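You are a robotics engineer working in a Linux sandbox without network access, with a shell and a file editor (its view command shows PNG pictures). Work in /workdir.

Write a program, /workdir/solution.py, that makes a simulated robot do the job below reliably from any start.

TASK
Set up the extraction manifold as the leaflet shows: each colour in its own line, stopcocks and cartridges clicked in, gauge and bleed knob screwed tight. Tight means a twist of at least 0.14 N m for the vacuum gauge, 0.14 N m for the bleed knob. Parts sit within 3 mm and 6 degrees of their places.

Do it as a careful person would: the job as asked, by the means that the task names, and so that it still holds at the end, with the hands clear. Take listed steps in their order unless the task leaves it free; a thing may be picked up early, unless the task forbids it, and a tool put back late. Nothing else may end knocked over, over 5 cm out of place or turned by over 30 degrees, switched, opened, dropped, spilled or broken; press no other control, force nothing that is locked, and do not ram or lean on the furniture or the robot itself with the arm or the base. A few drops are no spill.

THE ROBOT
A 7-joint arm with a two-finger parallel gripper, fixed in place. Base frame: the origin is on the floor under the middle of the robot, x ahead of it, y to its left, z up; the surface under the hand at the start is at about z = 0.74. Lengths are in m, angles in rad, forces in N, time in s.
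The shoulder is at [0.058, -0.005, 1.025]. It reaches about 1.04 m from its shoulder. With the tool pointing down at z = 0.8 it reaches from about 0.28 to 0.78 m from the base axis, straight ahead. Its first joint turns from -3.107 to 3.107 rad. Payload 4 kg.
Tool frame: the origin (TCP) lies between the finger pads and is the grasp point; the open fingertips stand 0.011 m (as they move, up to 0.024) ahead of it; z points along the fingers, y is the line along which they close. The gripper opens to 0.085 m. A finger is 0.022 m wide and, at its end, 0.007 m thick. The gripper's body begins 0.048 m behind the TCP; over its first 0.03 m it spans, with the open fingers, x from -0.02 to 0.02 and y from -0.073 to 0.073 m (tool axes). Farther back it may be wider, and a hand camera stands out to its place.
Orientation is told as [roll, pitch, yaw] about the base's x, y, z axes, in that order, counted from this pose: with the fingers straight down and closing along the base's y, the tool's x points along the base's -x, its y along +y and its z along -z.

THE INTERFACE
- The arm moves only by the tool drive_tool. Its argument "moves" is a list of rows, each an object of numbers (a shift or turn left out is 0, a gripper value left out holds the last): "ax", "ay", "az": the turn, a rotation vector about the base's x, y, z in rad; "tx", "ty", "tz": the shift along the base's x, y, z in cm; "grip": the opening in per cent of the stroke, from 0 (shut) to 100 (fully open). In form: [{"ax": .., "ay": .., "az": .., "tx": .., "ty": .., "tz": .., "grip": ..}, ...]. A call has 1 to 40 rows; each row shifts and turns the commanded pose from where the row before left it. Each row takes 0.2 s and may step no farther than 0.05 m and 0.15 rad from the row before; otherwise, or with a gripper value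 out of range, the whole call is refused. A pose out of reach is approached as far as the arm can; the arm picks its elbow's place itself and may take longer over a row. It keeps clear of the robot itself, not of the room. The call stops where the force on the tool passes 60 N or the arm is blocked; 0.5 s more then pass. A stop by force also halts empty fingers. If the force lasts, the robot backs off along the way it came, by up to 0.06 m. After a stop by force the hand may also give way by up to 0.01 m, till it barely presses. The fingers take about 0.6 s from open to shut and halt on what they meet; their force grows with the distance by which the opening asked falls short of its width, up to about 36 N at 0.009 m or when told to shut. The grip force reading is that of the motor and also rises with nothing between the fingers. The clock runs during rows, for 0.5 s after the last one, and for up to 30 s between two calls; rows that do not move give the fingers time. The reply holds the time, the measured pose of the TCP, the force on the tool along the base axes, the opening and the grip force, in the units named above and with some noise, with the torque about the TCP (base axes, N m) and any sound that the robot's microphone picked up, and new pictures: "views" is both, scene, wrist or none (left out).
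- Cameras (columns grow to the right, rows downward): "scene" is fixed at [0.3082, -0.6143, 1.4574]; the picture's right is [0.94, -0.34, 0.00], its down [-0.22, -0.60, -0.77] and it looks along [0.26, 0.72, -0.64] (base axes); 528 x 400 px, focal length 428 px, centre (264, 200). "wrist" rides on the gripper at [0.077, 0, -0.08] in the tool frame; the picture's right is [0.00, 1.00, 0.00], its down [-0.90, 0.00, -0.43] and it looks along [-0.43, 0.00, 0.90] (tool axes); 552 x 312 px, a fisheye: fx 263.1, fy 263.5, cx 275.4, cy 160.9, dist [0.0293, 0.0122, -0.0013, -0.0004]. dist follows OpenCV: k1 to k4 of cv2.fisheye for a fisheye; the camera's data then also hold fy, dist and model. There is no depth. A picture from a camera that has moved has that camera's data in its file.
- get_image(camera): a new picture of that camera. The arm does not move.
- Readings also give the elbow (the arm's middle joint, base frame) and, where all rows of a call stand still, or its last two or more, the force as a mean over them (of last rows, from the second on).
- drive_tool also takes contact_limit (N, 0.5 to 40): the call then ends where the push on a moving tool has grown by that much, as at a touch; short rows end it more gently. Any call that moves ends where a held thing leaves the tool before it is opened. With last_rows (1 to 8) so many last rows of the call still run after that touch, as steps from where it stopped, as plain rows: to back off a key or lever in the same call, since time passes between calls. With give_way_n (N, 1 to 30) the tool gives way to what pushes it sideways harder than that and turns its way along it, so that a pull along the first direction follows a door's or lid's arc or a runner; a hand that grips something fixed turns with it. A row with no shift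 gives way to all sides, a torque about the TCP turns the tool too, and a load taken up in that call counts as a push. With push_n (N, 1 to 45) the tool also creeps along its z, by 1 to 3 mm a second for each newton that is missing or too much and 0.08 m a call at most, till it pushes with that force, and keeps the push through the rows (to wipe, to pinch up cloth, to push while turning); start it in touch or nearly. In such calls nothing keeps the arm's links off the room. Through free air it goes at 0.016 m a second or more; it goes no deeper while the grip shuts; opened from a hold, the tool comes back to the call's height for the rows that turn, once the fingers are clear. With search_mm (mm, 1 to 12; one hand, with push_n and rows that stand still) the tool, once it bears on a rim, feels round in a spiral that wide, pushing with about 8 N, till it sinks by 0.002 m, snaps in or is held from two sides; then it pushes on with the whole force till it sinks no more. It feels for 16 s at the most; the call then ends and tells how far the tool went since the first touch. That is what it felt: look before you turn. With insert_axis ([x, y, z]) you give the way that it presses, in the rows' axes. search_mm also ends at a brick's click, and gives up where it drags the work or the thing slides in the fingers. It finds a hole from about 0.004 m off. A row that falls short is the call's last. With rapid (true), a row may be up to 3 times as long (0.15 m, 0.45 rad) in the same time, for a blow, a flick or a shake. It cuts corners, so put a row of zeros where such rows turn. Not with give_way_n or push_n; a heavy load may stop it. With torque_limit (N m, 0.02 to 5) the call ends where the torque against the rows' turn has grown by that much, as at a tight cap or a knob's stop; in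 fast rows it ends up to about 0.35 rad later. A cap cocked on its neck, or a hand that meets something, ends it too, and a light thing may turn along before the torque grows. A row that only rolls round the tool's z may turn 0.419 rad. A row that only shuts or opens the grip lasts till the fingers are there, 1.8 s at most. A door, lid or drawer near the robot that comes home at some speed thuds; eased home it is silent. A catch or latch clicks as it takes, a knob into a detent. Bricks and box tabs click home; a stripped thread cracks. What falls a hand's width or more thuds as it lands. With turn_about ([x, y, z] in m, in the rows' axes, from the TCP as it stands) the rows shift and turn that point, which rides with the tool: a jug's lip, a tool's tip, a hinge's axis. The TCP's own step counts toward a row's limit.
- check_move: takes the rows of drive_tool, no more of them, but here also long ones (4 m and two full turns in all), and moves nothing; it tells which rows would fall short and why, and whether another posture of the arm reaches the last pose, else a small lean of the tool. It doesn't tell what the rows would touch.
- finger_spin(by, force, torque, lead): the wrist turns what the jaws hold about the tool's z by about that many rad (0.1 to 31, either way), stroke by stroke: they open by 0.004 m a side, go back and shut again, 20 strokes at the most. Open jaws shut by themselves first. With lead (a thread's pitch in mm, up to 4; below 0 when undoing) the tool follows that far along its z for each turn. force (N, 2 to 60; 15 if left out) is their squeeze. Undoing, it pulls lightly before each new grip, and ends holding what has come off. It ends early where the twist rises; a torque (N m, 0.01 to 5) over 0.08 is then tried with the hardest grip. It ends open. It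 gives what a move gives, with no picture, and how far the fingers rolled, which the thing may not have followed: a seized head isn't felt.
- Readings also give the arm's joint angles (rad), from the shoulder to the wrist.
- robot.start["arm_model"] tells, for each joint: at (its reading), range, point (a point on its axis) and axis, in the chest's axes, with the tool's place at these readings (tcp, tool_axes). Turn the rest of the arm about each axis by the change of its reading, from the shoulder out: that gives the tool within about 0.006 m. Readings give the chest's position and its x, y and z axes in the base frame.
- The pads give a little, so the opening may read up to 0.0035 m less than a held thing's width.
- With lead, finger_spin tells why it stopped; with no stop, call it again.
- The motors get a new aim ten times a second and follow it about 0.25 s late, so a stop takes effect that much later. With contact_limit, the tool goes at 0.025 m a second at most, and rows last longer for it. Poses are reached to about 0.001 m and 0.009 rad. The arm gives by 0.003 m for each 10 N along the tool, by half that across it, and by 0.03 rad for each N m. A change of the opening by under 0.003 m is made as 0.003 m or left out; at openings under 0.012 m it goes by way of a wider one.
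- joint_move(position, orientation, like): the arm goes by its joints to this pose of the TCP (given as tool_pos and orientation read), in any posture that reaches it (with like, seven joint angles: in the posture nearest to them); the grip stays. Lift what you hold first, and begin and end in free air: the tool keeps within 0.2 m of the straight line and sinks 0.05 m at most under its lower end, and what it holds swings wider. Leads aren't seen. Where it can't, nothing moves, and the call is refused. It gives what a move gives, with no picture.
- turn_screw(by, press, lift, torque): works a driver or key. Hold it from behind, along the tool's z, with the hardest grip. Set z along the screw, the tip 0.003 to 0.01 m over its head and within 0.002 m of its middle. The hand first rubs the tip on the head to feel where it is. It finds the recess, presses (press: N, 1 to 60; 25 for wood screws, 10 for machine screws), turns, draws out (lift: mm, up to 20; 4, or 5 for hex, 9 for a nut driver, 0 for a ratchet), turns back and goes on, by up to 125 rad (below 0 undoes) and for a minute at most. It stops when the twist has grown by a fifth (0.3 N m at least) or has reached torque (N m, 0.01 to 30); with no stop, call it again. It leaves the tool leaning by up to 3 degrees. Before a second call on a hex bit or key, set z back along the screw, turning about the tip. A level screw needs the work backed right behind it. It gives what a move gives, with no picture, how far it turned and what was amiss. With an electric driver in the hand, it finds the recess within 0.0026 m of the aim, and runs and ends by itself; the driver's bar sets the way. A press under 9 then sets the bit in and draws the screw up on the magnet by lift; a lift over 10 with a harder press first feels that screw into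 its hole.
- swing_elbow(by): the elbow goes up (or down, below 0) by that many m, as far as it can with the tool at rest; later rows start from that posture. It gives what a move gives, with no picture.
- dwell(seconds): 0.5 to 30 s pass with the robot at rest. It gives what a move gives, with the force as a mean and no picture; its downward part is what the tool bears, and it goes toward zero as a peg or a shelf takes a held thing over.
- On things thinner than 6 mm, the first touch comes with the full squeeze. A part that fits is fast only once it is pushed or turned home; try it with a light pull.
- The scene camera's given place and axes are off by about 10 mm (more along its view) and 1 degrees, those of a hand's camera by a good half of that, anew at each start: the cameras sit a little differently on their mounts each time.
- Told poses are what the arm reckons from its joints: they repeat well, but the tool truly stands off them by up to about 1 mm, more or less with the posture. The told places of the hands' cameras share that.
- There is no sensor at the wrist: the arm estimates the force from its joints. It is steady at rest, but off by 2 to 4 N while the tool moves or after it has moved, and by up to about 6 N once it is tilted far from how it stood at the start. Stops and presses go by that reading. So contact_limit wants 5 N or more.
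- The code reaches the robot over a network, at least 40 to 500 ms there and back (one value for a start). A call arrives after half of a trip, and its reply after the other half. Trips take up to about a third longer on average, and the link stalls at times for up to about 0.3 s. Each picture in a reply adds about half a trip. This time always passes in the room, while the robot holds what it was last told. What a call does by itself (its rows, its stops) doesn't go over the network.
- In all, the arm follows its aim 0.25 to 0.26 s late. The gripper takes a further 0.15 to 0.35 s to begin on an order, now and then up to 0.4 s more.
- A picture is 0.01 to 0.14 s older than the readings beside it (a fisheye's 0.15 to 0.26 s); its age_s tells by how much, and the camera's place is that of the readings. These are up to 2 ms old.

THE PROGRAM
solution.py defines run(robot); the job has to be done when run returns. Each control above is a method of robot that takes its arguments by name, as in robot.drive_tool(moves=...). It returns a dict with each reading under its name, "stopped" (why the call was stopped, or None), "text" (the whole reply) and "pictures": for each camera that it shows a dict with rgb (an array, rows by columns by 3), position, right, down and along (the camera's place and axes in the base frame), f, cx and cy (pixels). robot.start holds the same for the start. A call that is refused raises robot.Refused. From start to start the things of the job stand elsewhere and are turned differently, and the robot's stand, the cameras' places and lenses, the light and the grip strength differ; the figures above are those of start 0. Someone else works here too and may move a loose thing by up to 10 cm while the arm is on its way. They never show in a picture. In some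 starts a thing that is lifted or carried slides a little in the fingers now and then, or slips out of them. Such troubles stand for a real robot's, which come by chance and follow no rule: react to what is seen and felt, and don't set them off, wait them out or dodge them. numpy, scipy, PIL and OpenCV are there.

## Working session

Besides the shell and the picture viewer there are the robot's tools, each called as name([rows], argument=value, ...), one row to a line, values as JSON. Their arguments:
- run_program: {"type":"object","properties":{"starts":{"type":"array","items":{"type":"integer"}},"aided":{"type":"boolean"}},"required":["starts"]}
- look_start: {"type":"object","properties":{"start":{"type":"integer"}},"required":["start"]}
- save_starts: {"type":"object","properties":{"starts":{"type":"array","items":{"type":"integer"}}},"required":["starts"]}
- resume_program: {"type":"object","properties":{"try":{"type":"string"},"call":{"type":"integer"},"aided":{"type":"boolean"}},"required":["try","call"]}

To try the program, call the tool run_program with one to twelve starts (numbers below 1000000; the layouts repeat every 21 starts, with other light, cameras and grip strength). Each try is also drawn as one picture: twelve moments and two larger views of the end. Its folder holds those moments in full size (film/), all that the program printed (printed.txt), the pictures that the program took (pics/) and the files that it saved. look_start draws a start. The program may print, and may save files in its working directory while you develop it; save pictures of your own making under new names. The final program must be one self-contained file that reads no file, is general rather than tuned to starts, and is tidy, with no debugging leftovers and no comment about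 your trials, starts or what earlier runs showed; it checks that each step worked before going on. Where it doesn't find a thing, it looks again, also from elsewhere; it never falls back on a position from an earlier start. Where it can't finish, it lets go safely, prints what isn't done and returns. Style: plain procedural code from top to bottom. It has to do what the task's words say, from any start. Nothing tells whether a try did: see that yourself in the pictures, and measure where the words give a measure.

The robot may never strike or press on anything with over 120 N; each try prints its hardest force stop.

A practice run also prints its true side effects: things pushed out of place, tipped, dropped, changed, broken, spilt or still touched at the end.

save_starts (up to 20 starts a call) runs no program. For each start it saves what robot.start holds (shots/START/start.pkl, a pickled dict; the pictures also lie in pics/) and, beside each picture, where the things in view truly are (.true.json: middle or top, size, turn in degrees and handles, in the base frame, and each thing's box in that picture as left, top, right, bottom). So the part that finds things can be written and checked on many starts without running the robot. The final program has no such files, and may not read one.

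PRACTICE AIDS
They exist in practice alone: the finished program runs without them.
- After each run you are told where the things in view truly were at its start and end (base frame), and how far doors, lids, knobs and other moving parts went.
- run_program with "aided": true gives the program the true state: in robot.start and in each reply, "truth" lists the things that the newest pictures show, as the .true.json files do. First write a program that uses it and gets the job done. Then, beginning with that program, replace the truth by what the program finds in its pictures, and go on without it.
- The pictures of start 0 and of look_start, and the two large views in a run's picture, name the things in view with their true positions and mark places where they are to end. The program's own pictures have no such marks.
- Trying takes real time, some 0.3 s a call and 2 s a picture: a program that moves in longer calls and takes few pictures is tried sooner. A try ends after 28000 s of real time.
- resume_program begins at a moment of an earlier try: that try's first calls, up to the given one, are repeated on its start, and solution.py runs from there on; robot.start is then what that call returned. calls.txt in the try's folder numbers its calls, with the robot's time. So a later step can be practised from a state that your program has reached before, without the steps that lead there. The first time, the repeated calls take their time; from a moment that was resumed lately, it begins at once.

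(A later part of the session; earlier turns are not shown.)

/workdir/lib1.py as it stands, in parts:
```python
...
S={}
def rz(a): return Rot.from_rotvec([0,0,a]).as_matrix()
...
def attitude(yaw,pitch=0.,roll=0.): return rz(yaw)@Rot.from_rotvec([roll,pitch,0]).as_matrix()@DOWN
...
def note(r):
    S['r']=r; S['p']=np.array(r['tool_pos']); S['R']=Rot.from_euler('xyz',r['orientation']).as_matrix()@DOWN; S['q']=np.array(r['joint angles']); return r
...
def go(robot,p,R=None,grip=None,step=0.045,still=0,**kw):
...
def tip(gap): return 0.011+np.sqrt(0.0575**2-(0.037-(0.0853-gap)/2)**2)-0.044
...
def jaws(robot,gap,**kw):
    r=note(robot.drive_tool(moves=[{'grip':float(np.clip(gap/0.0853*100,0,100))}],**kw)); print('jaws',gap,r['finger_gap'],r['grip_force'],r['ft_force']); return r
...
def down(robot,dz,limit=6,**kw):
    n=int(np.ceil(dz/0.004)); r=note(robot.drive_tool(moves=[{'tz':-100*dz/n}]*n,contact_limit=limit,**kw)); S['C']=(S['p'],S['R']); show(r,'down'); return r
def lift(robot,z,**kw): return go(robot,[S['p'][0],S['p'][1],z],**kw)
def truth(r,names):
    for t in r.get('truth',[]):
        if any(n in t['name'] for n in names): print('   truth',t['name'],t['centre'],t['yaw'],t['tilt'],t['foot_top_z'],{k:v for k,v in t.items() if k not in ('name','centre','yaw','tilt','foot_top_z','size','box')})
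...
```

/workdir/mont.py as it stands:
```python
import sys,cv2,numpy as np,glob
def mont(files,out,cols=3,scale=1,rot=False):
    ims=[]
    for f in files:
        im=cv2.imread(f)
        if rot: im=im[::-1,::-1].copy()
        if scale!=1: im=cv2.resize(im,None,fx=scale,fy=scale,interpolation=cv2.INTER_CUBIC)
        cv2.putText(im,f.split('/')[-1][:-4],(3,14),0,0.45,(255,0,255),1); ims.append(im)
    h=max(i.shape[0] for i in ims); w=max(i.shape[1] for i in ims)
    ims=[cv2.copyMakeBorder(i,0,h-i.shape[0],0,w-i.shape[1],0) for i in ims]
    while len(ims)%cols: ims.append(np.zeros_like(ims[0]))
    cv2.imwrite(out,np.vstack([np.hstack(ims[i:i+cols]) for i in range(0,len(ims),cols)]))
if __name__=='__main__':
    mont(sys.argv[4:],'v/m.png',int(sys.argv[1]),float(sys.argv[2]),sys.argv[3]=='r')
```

```bash
cd /workdir
cat > ex.py <<'E'
CH=np.array([0.560,0.1187,0]); CY=np.radians(-87.06)
def cp(x,y,z): return CH+rz(CY)@[x,y,0]+[0,0,z]
def run(robot):
    note(robot.start)
    h=np.radians(120); hd=np.array([np.cos(h),np.sin(h),0]); side=np.array([np.cos(h+np.pi/2),np.sin(h+np.pi/2),0])
    R=attitude(h,0.785); mid=np.array([0.523,-0.257,0.747])
    corner=mid+0.0075*hd; corner[2]=0.7415
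    p=corner-R@[-0.011,0,tip(0.021)]
    go(robot,[p[0],p[1],0.93],R,grip=0.028); go(robot,p+[0,0,0.03],views='wrist',still=1); go(robot,p,step=0.01); print(S['p']-p,S['r']['ft_force']); r=jaws(robot,0,views='wrist'); truth(r,['stop'])
    tipw=mid-0.0175*hd-side*(r['finger_gap']/2-0.0068); t=S['R'].T@(tipw-S['p']); print('tip in tool',t)
    lift(robot,0.96); R=attitude(0.5,0.785-np.pi/2); port=cp(-0.072,0,0.868)
    q=port-R@t; go(robot,[q[0],q[1],0.96],R); r=go(robot,q+[0,0,0.004],step=0.02,views='wrist',still=1); truth(r,['stop']); print(S['p']-q,S['q'])
    r=down(robot,0.014,views='wrist'); print(S['p']-q); truth(r,['stop'])
    r=jaws(robot,0.028,views='wrist'); truth(r,['stop'])
    go(robot,S['p']-R[:,2]*0.03,step=0.015); lift(robot,0.97)
    R=attitude(CY+np.radians(270)); r=go(robot,cp(-0.072,0,0.95),R,views='wrist',still=1,grip=0.03); truth(r,['stop'])
E
cat lib1.py ex.py > solution.py
```

```text
(no output)
```

resume_program(try="008_start12", call=60, aided=true)

```text
start 12: the program ran to its end; ended at 411 s after 12 calls; force stops 0; side effects: none; picture: runs/010_start12/film.png
truly, at the start (base frame, m): glass vacuum chamber middle [0.571, 0.087, 0.794], turned -87.0 degrees; tube carrier middle [0.388, 0.322, 0.783], turned -175.0 degrees; chamber lid middle [0.394, 0.138, 0.76], turned -106.0 degrees; collection tube middle [0.645, 0.336, 0.784], turned -84.0 degrees; sample cup middle [0.406, -0.2, 0.764], turned 138.0 degrees; collection tube middle [0.636, 0.428, 0.784], turned -84.0 degrees; sample cup middle [0.69, -0.212, 0.764], turned 96.0 degrees; collection tube middle [0.65, 0.291, 0.784], turned -84.0 degrees; sample cup middle [0.632, -0.33, 0.764], turned -104.0 degrees; collection tube middle [0.641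, 0.382, 0.784], turned -84.0 degrees; sample cup middle [0.383, -0.312, 0.764], turned 156.0 degrees; stopcock middle [0.523, -0.257, 0.746], turned -150.0 degrees; sorbent cartridge middle [0.602, 0.286, 0.779], turned -84.0 degrees; stopcock middle [0.694, -0.089, 0.746], turned 36.0 degrees; sorbent cartridge middle [0.597, 0.332, 0.779], turned -84.0 degrees; stopcock middle [0.484, -0.268, 0.746], turned 55.0 degrees
truly, at the end (base frame, m): glass vacuum chamber middle [0.571, 0.087, 0.794], turned -87.0 degrees; tube carrier middle [0.56, 0.117, 0.794], turned -87.0 degrees; chamber lid middle [0.561, 0.118, 0.861], turned -87.0 degrees; sample cup middle [0.406, -0.2, 0.764], turned 138.0 degrees; collection tube middle [0.636, 0.428, 0.784], turned -84.0 degrees; sample cup middle [0.69, -0.212, 0.764], turned 96.0 degrees; collection tube middle [0.649, 0.291, 0.784], turned -84.0 degrees; sample cup middle [0.632, -0.33, 0.764], turned -104.0 degrees; collection tube middle [0.64, 0.382, 0.784], turned -84.0 degrees; sample cup middle [0.383, -0.312, 0.764], turned 156.0 degrees; stopcock middle [0.381, -0.164, 0.746], turned -57.0 degrees; sorbent cartridge middle [0.601, 0.286, 0.779], turned -84.0 degrees; stopcock middle [0.694, -0.089, 0.746], turned 36.0 degrees; sorbent cartridge middle [0.597, 0.332, 0.779], turned -84.0 degrees; stopcock middle [0.484, -0.268, 0.746], turned 55.0 degrees; sorbent cartridge middle [0.588, 0.423, 0.779], turned -84.0 degrees
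[ 0.     -0.     -0.0001] [-1.4, 0.9, 0.5]
jaws 0 0.0209 41.8 [-1.4, 1.0, 0.4]
   truth stopcock [0.522, -0.257, 0.746] -150.0 90 [0.737, 0.756] {}
   truth stopcock [0.694, -0.089, 0.746] 36.0 90 [0.736, 0.756] {}
   truth stopcock [0.484, -0.268, 0.746] 55.0 90 [0.736, 0.756] {}
   truth stopcock [0.464, -0.014, 0.746] 92.0 90 [0.736, 0.756] {}
tip in tool [ 0.0106 -0.0039  0.0382]
   truth stopcock [0.381, -0.164, 0.746] -57.0 90 [0.736, 0.756] {}
   truth stopcock [0.694, -0.089, 0.746] 36.0 90 [0.736, 0.756] {}
   truth stopcock [0.484, -0.268, 0.746] 55.0 90 [0.736, 0.756] {}
   truth stopcock [0.464, -0.014, 0.746] 92.0 90 [0.736, 0.756] {}
[ 0.0004 -0.0004  0.0034] [ 0.723  0.67   0.557  1.454 -0.3    1.145 -1.908]
down clock: 402.3|tool_pos: [0.5379, 0.1842, 0.8922]|orientation: [0.001, 0.068, 1.367]|ft_force: [-0.4, 0.0, 0.9]|torque: [0.15, 0.12, -0.2]|finger_gap: 0.0|grip_force: 33.3
[ 0.0005 -0.0005 -0.0103]
   truth stopcock [0.381, -0.164, 0.746] -57.0 90 [0.736, 0.756] {}
   truth stopcock [0.694, -0.089, 0.746] 36.0 90 [0.736, 0.756] {}
   truth stopcock [0.484, -0.268, 0.746] 55.0 90 [0.736, 0.756] {}
   truth stopcock [0.464, -0.014, 0.746] 92.0 90 [0.736, 0.756] {}
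jaws 0.028 0.0281 0.0 [-2.1, 0.4, 3.3]
   truth stopcock [0.381, -0.164, 0.746] -57.0 90 [0.736, 0.756] {}
   truth stopcock [0.694, -0.089, 0.746] 36.0 90 [0.736, 0.756] {}
   truth stopcock [0.484, -0.268, 0.746] 55.0 90 [0.736, 0.756] {}
   truth stopcock [0.464, -0.014, 0.746] 92.0 90 [0.736, 0.756] {}
   truth stopcock [0.381, -0.164, 0.746] -57.0 90 [0.736, 0.756] {}
   truth stopcock [0.694, -0.089, 0.746] 36.0 90 [0.736, 0.756] {}
   truth stopcock [0.484, -0.268, 0.746] 55.0 90 [0.736, 0.756] {}
```

```bash
cd /workdir; python3 mont.py 3 1 n $(ls runs/010_start12/pics/*wrist.png | tail -n 6); tail -1 runs/010_start12/calls.txt
```

```text
72 410.8 s drive_tool
```

View /workdir/v/m.png

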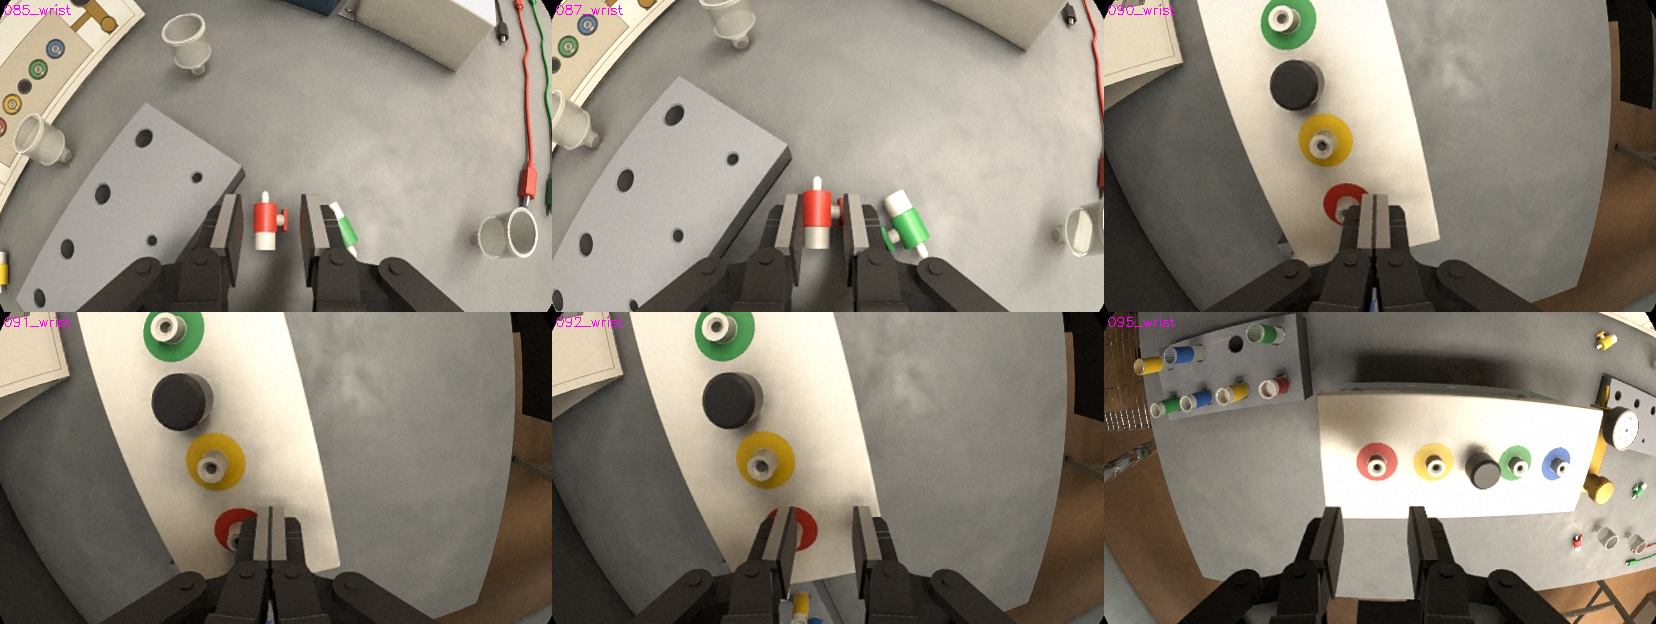

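```bash
cd /workdir && ls && cat lib1.py && cat ex.py
```

```text
ba0.py
cam.py
ch12.npy
ex.py
lib0.py
lib1.py
m1.py
m2.py
m3.py
m4.py
m5.py
meas.py
mont.py
mount12.npy
pics
runs
shots
solution.py
start0
v
zoom.py
import numpy as np, cv2
from scipy.spatial.transform import Rotation as Rot
np.set_printoptions(precision=4,suppress=True,linewidth=160)
DOWN=np.diag([-1.,1,-1]); UP=np.array([0,0,1.])
SHOULDER=np.array([0.06,0,1.0248]); UPPER,FORE,HAND=0.4207,0.3144,0.3095
S={}
def rz(a): return Rot.from_rotvec([0,0,a]).as_matrix()
def ry(a): return Rot.from_rotvec([0,a,0]).as_matrix()
def wrap(a): return (a+np.pi)%(2*np.pi)-np.pi
def attitude(yaw,pitch=0.,roll=0.): return rz(yaw)@Rot.from_rotvec([roll,pitch,0]).as_matrix()@DOWN
def angles(R):
    q=Rot.from_matrix(R@DOWN).as_quat(); yaw=wrap(2*np.arctan2(q[2],q[3]))
    t=Rot.from_matrix(rz(-yaw)@R@DOWN).as_rotvec()
    return np.array([yaw,t[1],t[0]])
def joints_for(p,R):
    w=np.asarray(p)-HAND*R[:,2]-SHOULDER; d=np.linalg.norm(w)
    c=np.clip((d*d-UPPER**2-FORE**2)/(2*UPPER*FORE),-1,1); j4=np.arccos(c)
    j1=np.arctan2(w[1],w[0]); j2=np.arctan2(np.hypot(w[0],w[1]),w[2])-np.arctan2(FORE*np.sin(j4),UPPER+FORE*c)
    M=(rz(j1)@ry(j2+j4)).T@R@rz(np.pi)
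    return np.array([j1,j2,0,j4,-np.arctan2(M[1,2],M[0,2]),np.arccos(np.clip(M[2,2],-1,1)),-np.arctan2(M[2,1],-M[2,0])])
def note(r):
    S['r']=r; S['p']=np.array(r['tool_pos']); S['R']=Rot.from_euler('xyz',r['orientation']).as_matrix()@DOWN; S['q']=np.array(r['joint angles']); return r
def path(p0,Ra,j7,p1,Rb,step=0.045,ang=0.14):
    a,b=angles(Ra),angles(Rb)
    turn=wrap(b[0]-a[0]); want=joints_for(p1,Rb)[6]-j7
    turn+=2*np.pi*np.round((want-turn)/(2*np.pi))
    d=np.array([turn,b[1]-a[1],b[2]-a[2]])
    n=int(max(1,np.ceil(np.linalg.norm(p1-p0)/step),np.ceil((abs(d[0])+np.hypot(d[1],d[2]))/ang)))
    rows=[];last=Ra
    for i in range(1,n+1):
        R=attitude(*(a+d*i/n)); w=Rot.from_matrix(R@last.T).as_rotvec(); last=R; t=100*(p1-p0)/n
        rows.append(dict(tx=t[0],ty=t[1],tz=t[2],ax=w[0],ay=w[1],az=w[2]))
    return rows
def go(robot,p,R=None,grip=None,step=0.045,still=0,**kw):
    R=(S['C'][1] if 'C' in S else S['R']) if R is None else R; p=np.array(p,float)
    if 'C' not in S or np.linalg.norm(S['C'][0]-S['p'])>0.004 or Rot.from_matrix(S['C'][1]@S['R'].T).magnitude()>0.02: S['C']=(S['p'],S['R'])
    rows=path(*S['C'],S['q'][6],p,R,step)+[{} for _ in range(still)]
    if grip is not None: rows[0]['grip']=float(np.clip(grip/0.0853*100,0,100))
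    while len(rows)>40:
        note(robot.drive_tool(moves=rows[:30])); rows=rows[30:]
    r=note(robot.drive_tool(moves=rows,**kw))
    S['C']=(p,R)
    if np.linalg.norm(S['p']-p)<0.004: S['C']=((p+S['p'])/2,R)
    if r['stopped']: S['C']=(S['p'],S['R'])
    if S.get('v'): print('go',p,'err mm',((S['p']-p)*1000).round(1),'mrad',(Rot.from_matrix(S['R']@R.T).as_rotvec()*1000).round(),'q',S['q'].round(2),'F',r['ft_force'],'gap',r['finger_gap'],r['stopped'] or '',r.get('sound',''),'t',r['clock'])
    return r
CAM=np.array([0.077,0,-0.08]); AL=np.array([-0.432,0,0.902])
def view(robot,t,d,yaw,pitch=0.,safe=0.93):
    R=attitude(yaw,pitch); p=np.array(t)-R@AL*d-R@CAM
    up=S['p'].copy(); h=max(safe,p[2],up[2]) if np.linalg.norm((p-up)[:2])>0.06 else None
    if h:
        if up[2]<h-0.001: go(robot,[up[0],up[1],h])
        if p[2]<h-0.001: go(robot,[p[0],p[1],h],R)
    return go(robot,p,R,views='wrist',still=1)
def tip(gap): return 0.011+np.sqrt(0.0575**2-(0.037-(0.0853-gap)/2)**2)-0.044
def show(r,tag=''):
    t=r['text'].split('\n'); print(tag,'|'.join(l for l in t if not l.startswith(('chest','elbow','joint angles','joints allow'))))
def jaws(robot,gap,**kw):
    r=note(robot.drive_tool(moves=[{'grip':float(np.clip(gap/0.0853*100,0,100))}],**kw)); print('jaws',gap,r['finger_gap'],r['grip_force'],r['ft_force']); return r
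def fine(robot,p,R=None,**kw):
    R=S['R'] if R is None else R
    go(robot,p,R,**kw); S['C']=(S['p'],S['R'])
def down(robot,dz,limit=6,**kw):
    n=int(np.ceil(dz/0.004)); r=note(robot.drive_tool(moves=[{'tz':-100*dz/n}]*n,contact_limit=limit,**kw)); S['C']=(S['p'],S['R']); show(r,'down'); return r
def lift(robot,z,**kw): return go(robot,[S['p'][0],S['p'][1],z],**kw)
def truth(r,names):
    for t in r.get('truth',[]):
        if any(n in t['name'] for n in names): print('   truth',t['name'],t['centre'],t['yaw'],t['tilt'],t['foot_top_z'],{k:v for k,v in t.items() if k not in ('name','centre','yaw','tilt','foot_top_z','size','box')})
def push(robot,n,rows=5,**kw):
    r=note(robot.drive_tool(moves=[{}]*rows,push_n=n,**kw)); S['C']=(S['p'],S['R']); show(r,'push%g'%n); return r
CH=np.array([0.560,0.1187,0]); CY=np.radians(-87.06)
def cp(x,y,z): return CH+rz(CY)@[x,y,0]+[0,0,z]
def run(robot):
    note(robot.start)
    h=np.radians(120); hd=np.array([np.cos(h),np.sin(h),0]); side=np.array([np.cos(h+np.pi/2),np.sin(h+np.pi/2),0])
    R=attitude(h,0.785); mid=np.array([0.523,-0.257,0.747])
    corner=mid+0.0075*hd; corner[2]=0.7415
    p=corner-R@[-0.011,0,tip(0.021)]
    go(robot,[p[0],p[1],0.93],R,grip=0.028); go(robot,p+[0,0,0.03],views='wrist',still=1); go(robot,p,step=0.01); print(S['p']-p,S['r']['ft_force']); r=jaws(robot,0,views='wrist'); truth(r,['stop'])
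    tipw=mid-0.0175*hd-side*(r['finger_gap']/2-0.0068); t=S['R'].T@(tipw-S['p']); print('tip in tool',t)
    lift(robot,0.96); R=attitude(0.5,0.785-np.pi/2); port=cp(-0.072,0,0.868)
    q=port-R@t; go(robot,[q[0],q[1],0.96],R); r=go(robot,q+[0,0,0.004],step=0.02,views='wrist',still=1); truth(r,['stop']); print(S['p']-q,S['q'])
    r=down(robot,0.014,views='wrist'); print(S['p']-q); truth(r,['stop'])
    r=jaws(robot,0.028,views='wrist'); truth(r,['stop'])
    go(robot,S['p']-R[:,2]*0.03,step=0.015); lift(robot,0.97)
    R=attitude(CY+np.radians(270)); r=go(robot,cp(-0.072,0,0.95),R,views='wrist',still=1,grip=0.03); truth(r,['stop'])
```

```bash
cd /workdir && cat cam.py ba0.py zoom.py meas.py mont.py; ls runs; ls runs/010* | head -50; cat runs/010*/calls.txt | tail -20
```

```text
import numpy as np, cv2, json, pickle
def axes(c): return np.array([c['right'],c['down'],c['along']],float).T
def rays(c,uv):
    uv=np.atleast_2d(np.array(uv,float))
    x=(uv[:,0]-c['cx'])/c['f']; y=(uv[:,1]-c['cy'])/c.get('fy',c['f'])
    if c.get('model')=='fisheye':
        k=c['dist']; td=np.hypot(x,y); t=td.copy()
        for _ in range(8): t=td/(1+k[0]*t**2+k[1]*t**4+k[2]*t**6+k[3]*t**8)
        s=np.sin(t)/np.maximum(td,1e-9)
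        d=np.c_[x*s,y*s,np.cos(t)]
    else:
        d=np.c_[x,y,np.ones(len(x))]; d/=np.linalg.norm(d,axis=1)[:,None]
    return d@axes(c).T
def onplane(c,uv,z):
    d=rays(c,uv); p=np.array(c['position'])
    return p+d*((z-p[2])/d[:,2])[:,None]
def project(c,P):
    P=np.array(P,float); q=(P-np.array(c['position']))@axes(c)
    if c.get('model')=='fisheye':
        r=np.hypot(q[...,0],q[...,1]); t=np.arctan2(r,q[...,2]); k=c['dist']
        s=t*(1+k[0]*t**2+k[1]*t**4+k[2]*t**6+k[3]*t**8)/np.maximum(r,1e-9)
    else: s=1/q[...,2]
    return np.stack([c['cx']+c['f']*q[...,0]*s,c['cy']+c.get('fy',c['f'])*q[...,1]*s],-1)
def load(path):
    c=json.load(open(path.replace('.png','.json'))); c['rgb']=cv2.imread(path)[:,:,::-1].copy(); return c
from cam import *
import glob
from scipy.optimize import least_squares
from scipy.spatial.transform import Rotation as Rot
np.set_printoptions(precision=4,suppress=True,linewidth=160)
def fix(c,m):
    A=axes(c); u,_,vt=np.linalg.svd(A); A=u@vt
    d=dict(c); d['position']=np.array(c['position'])+A@m[:3]; B=A@Rot.from_rotvec(m[3:6]).as_matrix()
    d['right'],d['down'],d['along']=B.T
    if len(m)>6: d['f']=c['f']*(1+m[6]); d['fy']=c['fy']*(1+m[6])
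    return d
def blobs(c):
    g=cv2.cvtColor(c['rgb'],cv2.COLOR_RGB2GRAY).astype(np.float32)
    bg=cv2.medianBlur(g.astype(np.uint8),41).astype(np.float32)
    n,l,st,ce=cv2.connectedComponentsWithStats((g<0.62*bg).astype(np.uint8))
    out=[]
    for i in range(1,n):
        if 12<st[i,4]<500 and st[i,4]>0.6*st[i,2]*st[i,3]:
            m=cv2.dilate((l==i).astype(np.uint8),np.ones((3,3)))>0
            w=np.clip((0.8-g/bg)/0.35,0,1)*m; ys,xs=np.nonzero(m)
            out.append([(w[ys,xs]*xs).sum()/w.sum(),(w[ys,xs]*ys).sum()/w.sum(),st[i,4]])
    return np.array(out)
if __name__=='__main__':
    fs=[f'runs/006_start12/pics/{n:03d}_wrist.png' for n in (5,7,8,9,11,12,14,15,29,36)]+[f'runs/004_start12/pics/{n:03d}_wrist.png' for n in (17,25,26,44,56)]
    cs=[load(f) for f in fs]; bs=[blobs(c) for c in cs]
    X=onplane(cs[6],bs[6][:,:2],0.76); keep=np.linalg.norm(X[:,:2]-[0.6,-0.19],axis=1)<0.09; X=X[keep]; print(X)
    m=np.zeros(7)
    for it,(tol,nm) in enumerate([(22,6),(8,6),(4,6),(3,7)]):
        obs=[]
        for k,(c,b) in enumerate(zip(cs,bs)):
            uv=project(fix(c,m),X)
            for j in range(len(X)):
                d=np.linalg.norm(b[:,:2]-uv[j],axis=1)
                if d.min()<tol: obs.append((k,j,*b[d.argmin(),:2]))
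        obs=np.array(obs); K=obs[:,0].astype(int);J=obs[:,1].astype(int)
        def res(v):
            XX=v[nm:].reshape(-1,3); U=np.array([project(fix(c,v[:nm]),XX) for c in cs])
            return (U[K,J]-obs[:,2:]).ravel()
        r=least_squares(res,np.r_[m[:nm],X.ravel()],loss='soft_l1',f_scale=0.5,x_scale=0.01); m[:nm]=r.x[:nm]; X=r.x[nm:].reshape(-1,3)
        print(len(obs),'rms',r.fun.std(),'mount',m*1000)
        if it==2: np.save('mount12.npy',m[:6]); print(X); X2=X.copy()
    e=r.fun.reshape(-1,2)
    for k in range(len(cs)): print(fs[k][-14:],(K==k).sum(),e[K==k].mean(0).round(2),e[K==k].std(0).round(2))
    print(np.linalg.norm(X2[:,None]-X2[None],axis=2)*1000)
from cam import *
from ba0 import fix
def zoom(c,P,half=0.025,n=400,grid=True):
    """virtual pinhole view aimed at P, up = world up; ticks every 5 mm at P's distance"""
    P=np.array(P,float); a=P-np.array(c['position']); a/=np.linalg.norm(a)
    r=np.cross(a,[0,0,1.]); r=r/np.linalg.norm(r) if np.linalg.norm(r)>0.1 else np.array(c['right'])-a*(a@c['right']); d=np.cross(a,r)
    t=np.linspace(-half,half,n); uv=project(c,P+t[None,:,None]*r+t[:,None,None]*d).astype(np.float32)
    im=cv2.remap(c['rgb'][:,:,::-1].copy(),uv[...,0],uv[...,1],cv2.INTER_CUBIC)
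    if grid:
        for k in np.arange(-20,21)*0.005:
            x=int(round((k+half)/(2*half)*(n-1)))
            cv2.line(im,(x,0),(x,6 if abs(k)>1e-6 else 14),(255,0,255)); cv2.line(im,(0,x),(6 if abs(k)>1e-6 else 14,x),(255,0,255))
        cv2.putText(im,'el%d'%np.degrees(np.arcsin(-a[2])),(15,n-6),0,0.45,(255,0,255),1)
    return im
def tile(ims,cols,out='v/m.png'):
    ims=list(ims)
    while len(ims)%cols: ims.append(np.zeros_like(ims[0]))
    cv2.imwrite(out,np.vstack([np.hstack(ims[i:i+cols]) for i in range(0,len(ims),cols)]))
def L(run,n,m=None):
    import glob
    c=load(glob.glob(f'runs/{run:03d}_*/pics/{n:03d}_wrist.png')[0])
    return fix(c,np.load('mount12.npy') if m is None else m)
from zoom import *
from scipy.optimize import least_squares
from scipy.ndimage import map_coordinates
from scipy.spatial.transform import Rotation as Rot
np.set_printoptions(precision=4,suppress=True,linewidth=160)
def rz(a): return Rot.from_rotvec([0,0,a]).as_matrix()
def feat(c,k):
    if k not in c:
        f=cv2.GaussianBlur(c['rgb'].astype(np.float32),(0,0),0.6)
        c[k]={'lum':f.mean(2),'chroma':f.max(2)-f.min(2),'min':f.min(2),'sat':255*(f.max(2)-f.min(2))/(f.max(2)+20)}[k]
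    return c[k]
def circle(cx,cy,z,r,key,sign,n=24):
    a=np.arange(n)*2*np.pi/n; o=np.c_[np.cos(a),np.sin(a),0*a]
    return (np.array([cx,cy,z])+r*o,np.c_[-o[:,1],o[:,0],0*a],o,key,sign)
def seg(a,b,out,key,sign,n=12):
    a,b=np.array(a,float),np.array(b,float); t=(np.arange(n)+.5)[:,None]/n
    return (a+(b-a)*t,np.tile((b-a)/np.linalg.norm(b-a),(n,1)),np.tile(np.array(out,float),(n,1)),key,sign)
def rect(x0,x1,y0,y1,z,key,sign):
    return [seg([x0,y0,z],[x1,y0,z],[0,-1,0],key,sign),seg([x0,y1,z],[x1,y1,z],[0,1,0],key,sign),seg([x0,y0,z],[x0,y1,z],[-1,0,0],key,sign),seg([x1,y0,z],[x1,y1,z],[1,0,0],key,sign)]
def place(cur,x,y,yaw):
    R=rz(yaw); return [(P@R.T+[x,y,0],T@R.T,O@R.T,k,s) for P,T,O,k,s in cur]
def find(c,cur,reach,minstr=4):
    out=[]
    for P,T,O,k,s in cur:
        u=project(c,P); t=project(c,P+1e-4*T)-u; n=np.c_[t[:,1],-t[:,0]]; n/=np.linalg.norm(n,axis=1)[:,None]
        n*=np.sign(((project(c,P+1e-4*O)-u)*n).sum(1))[:,None]
        d=np.arange(-reach-.5,reach+.51,.25); q=u[:,None]+d[None,:,None]*n[:,None]
        pr=map_coordinates(feat(c,k),[q[...,1],q[...,0]],order=1,mode='nearest'); g=(pr[:,:-4]-pr[:,4:]); g=g*s if s else abs(g)
        dd=d[2:-2]; i=g.argmax(1); gm=g.max(1)
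        w=np.clip(g-0.6*gm[:,None],0,None)*(abs(dd[None]-dd[i][:,None])<1.6)
        off=(w*dd).sum(1)/np.maximum(w.sum(1),1e-9)
        ok=(gm>minstr)&(i>0)&(i<len(dd)-1)&(u[:,0]>3)&(u[:,0]<548)&(u[:,1]>3)&(u[:,1]<308)
        ok&=~((u[:,1]>205)&(abs(abs(u[:,0]-272)-165)<78))
        out.append((u+off[:,None]*n,n,ok))
    return [np.concatenate(a) for a in zip(*out)]
def fit(model,v,cs,free,reaches=(5,3,2,1.5),shift=0.0005):
    v=dict(v); sh=np.zeros((len(cs),3))
    def cam(k,sh): d=dict(cs[k]); d['position']=cs[k]['position']+sh[k]; return d
    for c in cs:
        for k in ('lum','chroma','min','sat'): feat(c,k)
    for re in reaches:
        obs=[find(cam(k,sh),model(v,c),re) for k,c in enumerate(cs)]
        def res(x):
            w=dict(v); w.update(zip(free,x)); s=x[len(free):].reshape(-1,3)
            return np.concatenate([(((project(cam(k,s),np.concatenate([a[0] for a in model(w,c)]))-o[0])*o[1]).sum(1))[o[2]] for k,(c,o) in enumerate(zip(cs,obs))])
        def full(x):
            r=res(x); sc=max(0.3,re/5); return np.r_[np.sign(r)*sc*np.sqrt(np.log1p((r/sc)**2)),x[len(free):]/shift*0.7]
        r=least_squares(full,np.r_[[v[f] for f in free],sh.ravel()],x_scale=1e-3,diff_step=None,max_nfev=15); v.update(zip(free,r.x)); sh=r.x[len(free):].reshape(-1,3)
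    e=res(r.x); print({k:round(float(v[k])*(1000 if k!='yaw' else 57.296),2) for k in free},'n',len(e),'med',np.median(abs(e)).round(2))
    return v,[cam(k,sh) for k in range(len(cs))]
def overlay(c,cur,s=2,crop=True):
    im=cv2.resize(c['rgb'][:,:,::-1],None,fx=s,fy=s,interpolation=cv2.INTER_CUBIC)
    for P,*_ in cur:
        for u in project(c,P): cv2.circle(im,tuple(((u+.5)*s-.5).round().astype(int)),1,(255,0,255),-1)
    return im
def ortho(c,O,ex,ey,xr,yr,res=0.0002,step=0.01):
    xs=np.arange(xr[0],xr[1],res); ys=np.arange(yr[1],yr[0],-res)
    uv=project(c,np.array(O)+xs[None,:,None]*np.array(ex)+ys[:,None,None]*np.array(ey)).astype(np.float32)
    im=cv2.remap(c['rgb'][:,:,::-1].copy(),uv[...,0],uv[...,1],cv2.INTER_CUBIC)
    for k in range(int(np.ceil(xr[0]/step)),int(xr[1]/step)+1):
        x=int(round((k*step-xr[0])/res)); cv2.line(im,(x,0),(x,8),(255,0,255)); cv2.putText(im,'%d'%round(k*step*1000),(x-10,20),0,0.35,(255,0,255))
    for k in range(int(np.ceil(yr[0]/step)),int(yr[1]/step)+1):
        y=int(round((yr[1]-k*step)/res)); cv2.line(im,(0,y),(8,y),(255,0,255)); cv2.putText(im,'%d'%round(k*step*1000),(10,y+4),0,0.35,(255,0,255))
    return im
import sys,cv2,numpy as np,glob
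def mont(files,out,cols=3,scale=1,rot=False):
    ims=[]
    for f in files:
        im=cv2.imread(f)
        if rot: im=im[::-1,::-1].copy()
        if scale!=1: im=cv2.resize(im,None,fx=scale,fy=scale,interpolation=cv2.INTER_CUBIC)
        cv2.putText(im,f.split('/')[-1][:-4],(3,14),0,0.45,(255,0,255),1); ims.append(im)
    h=max(i.shape[0] for i in ims); w=max(i.shape[1] for i in ims)
    ims=[cv2.copyMakeBorder(i,0,h-i.shape[0],0,w-i.shape[1],0) for i in ims]
    while len(ims)%cols: ims.append(np.zeros_like(ims[0]))
    cv2.imwrite(out,np.vstack([np.hstack(ims[i:i+cols]) for i in range(0,len(ims),cols)]))
if __name__=='__main__':
    mont(sys.argv[4:],'v/m.png',int(sys.argv[1]),float(sys.argv[2]),sys.argv[3]=='r')
002_start1
003_start12
004_start12
005_start12
006_start12
007_start12
008_start12
009_start12
010_start12
calls.txt
film
film.png
pics
printed.txt
solution.py
53 323.9 s finger_spin
54 324.4 s get_image
55 367.0 s finger_spin
56 367.3 s get_image
57 379.9 s finger_spin
58 380.2 s get_image
59 381.9 s drive_tool
60 383.1 s drive_tool
61 386.8 s drive_tool
62 388.4 s drive_tool
63 390.3 s drive_tool
64 391.8 s drive_tool
65 394.1 s drive_tool
66 397.0 s drive_tool
67 400.4 s drive_tool
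68 402.3 s drive_tool
69 404.0 s drive_tool
70 405.6 s drive_tool
71 406.9 s drive_tool
72 410.8 s drive_tool
```

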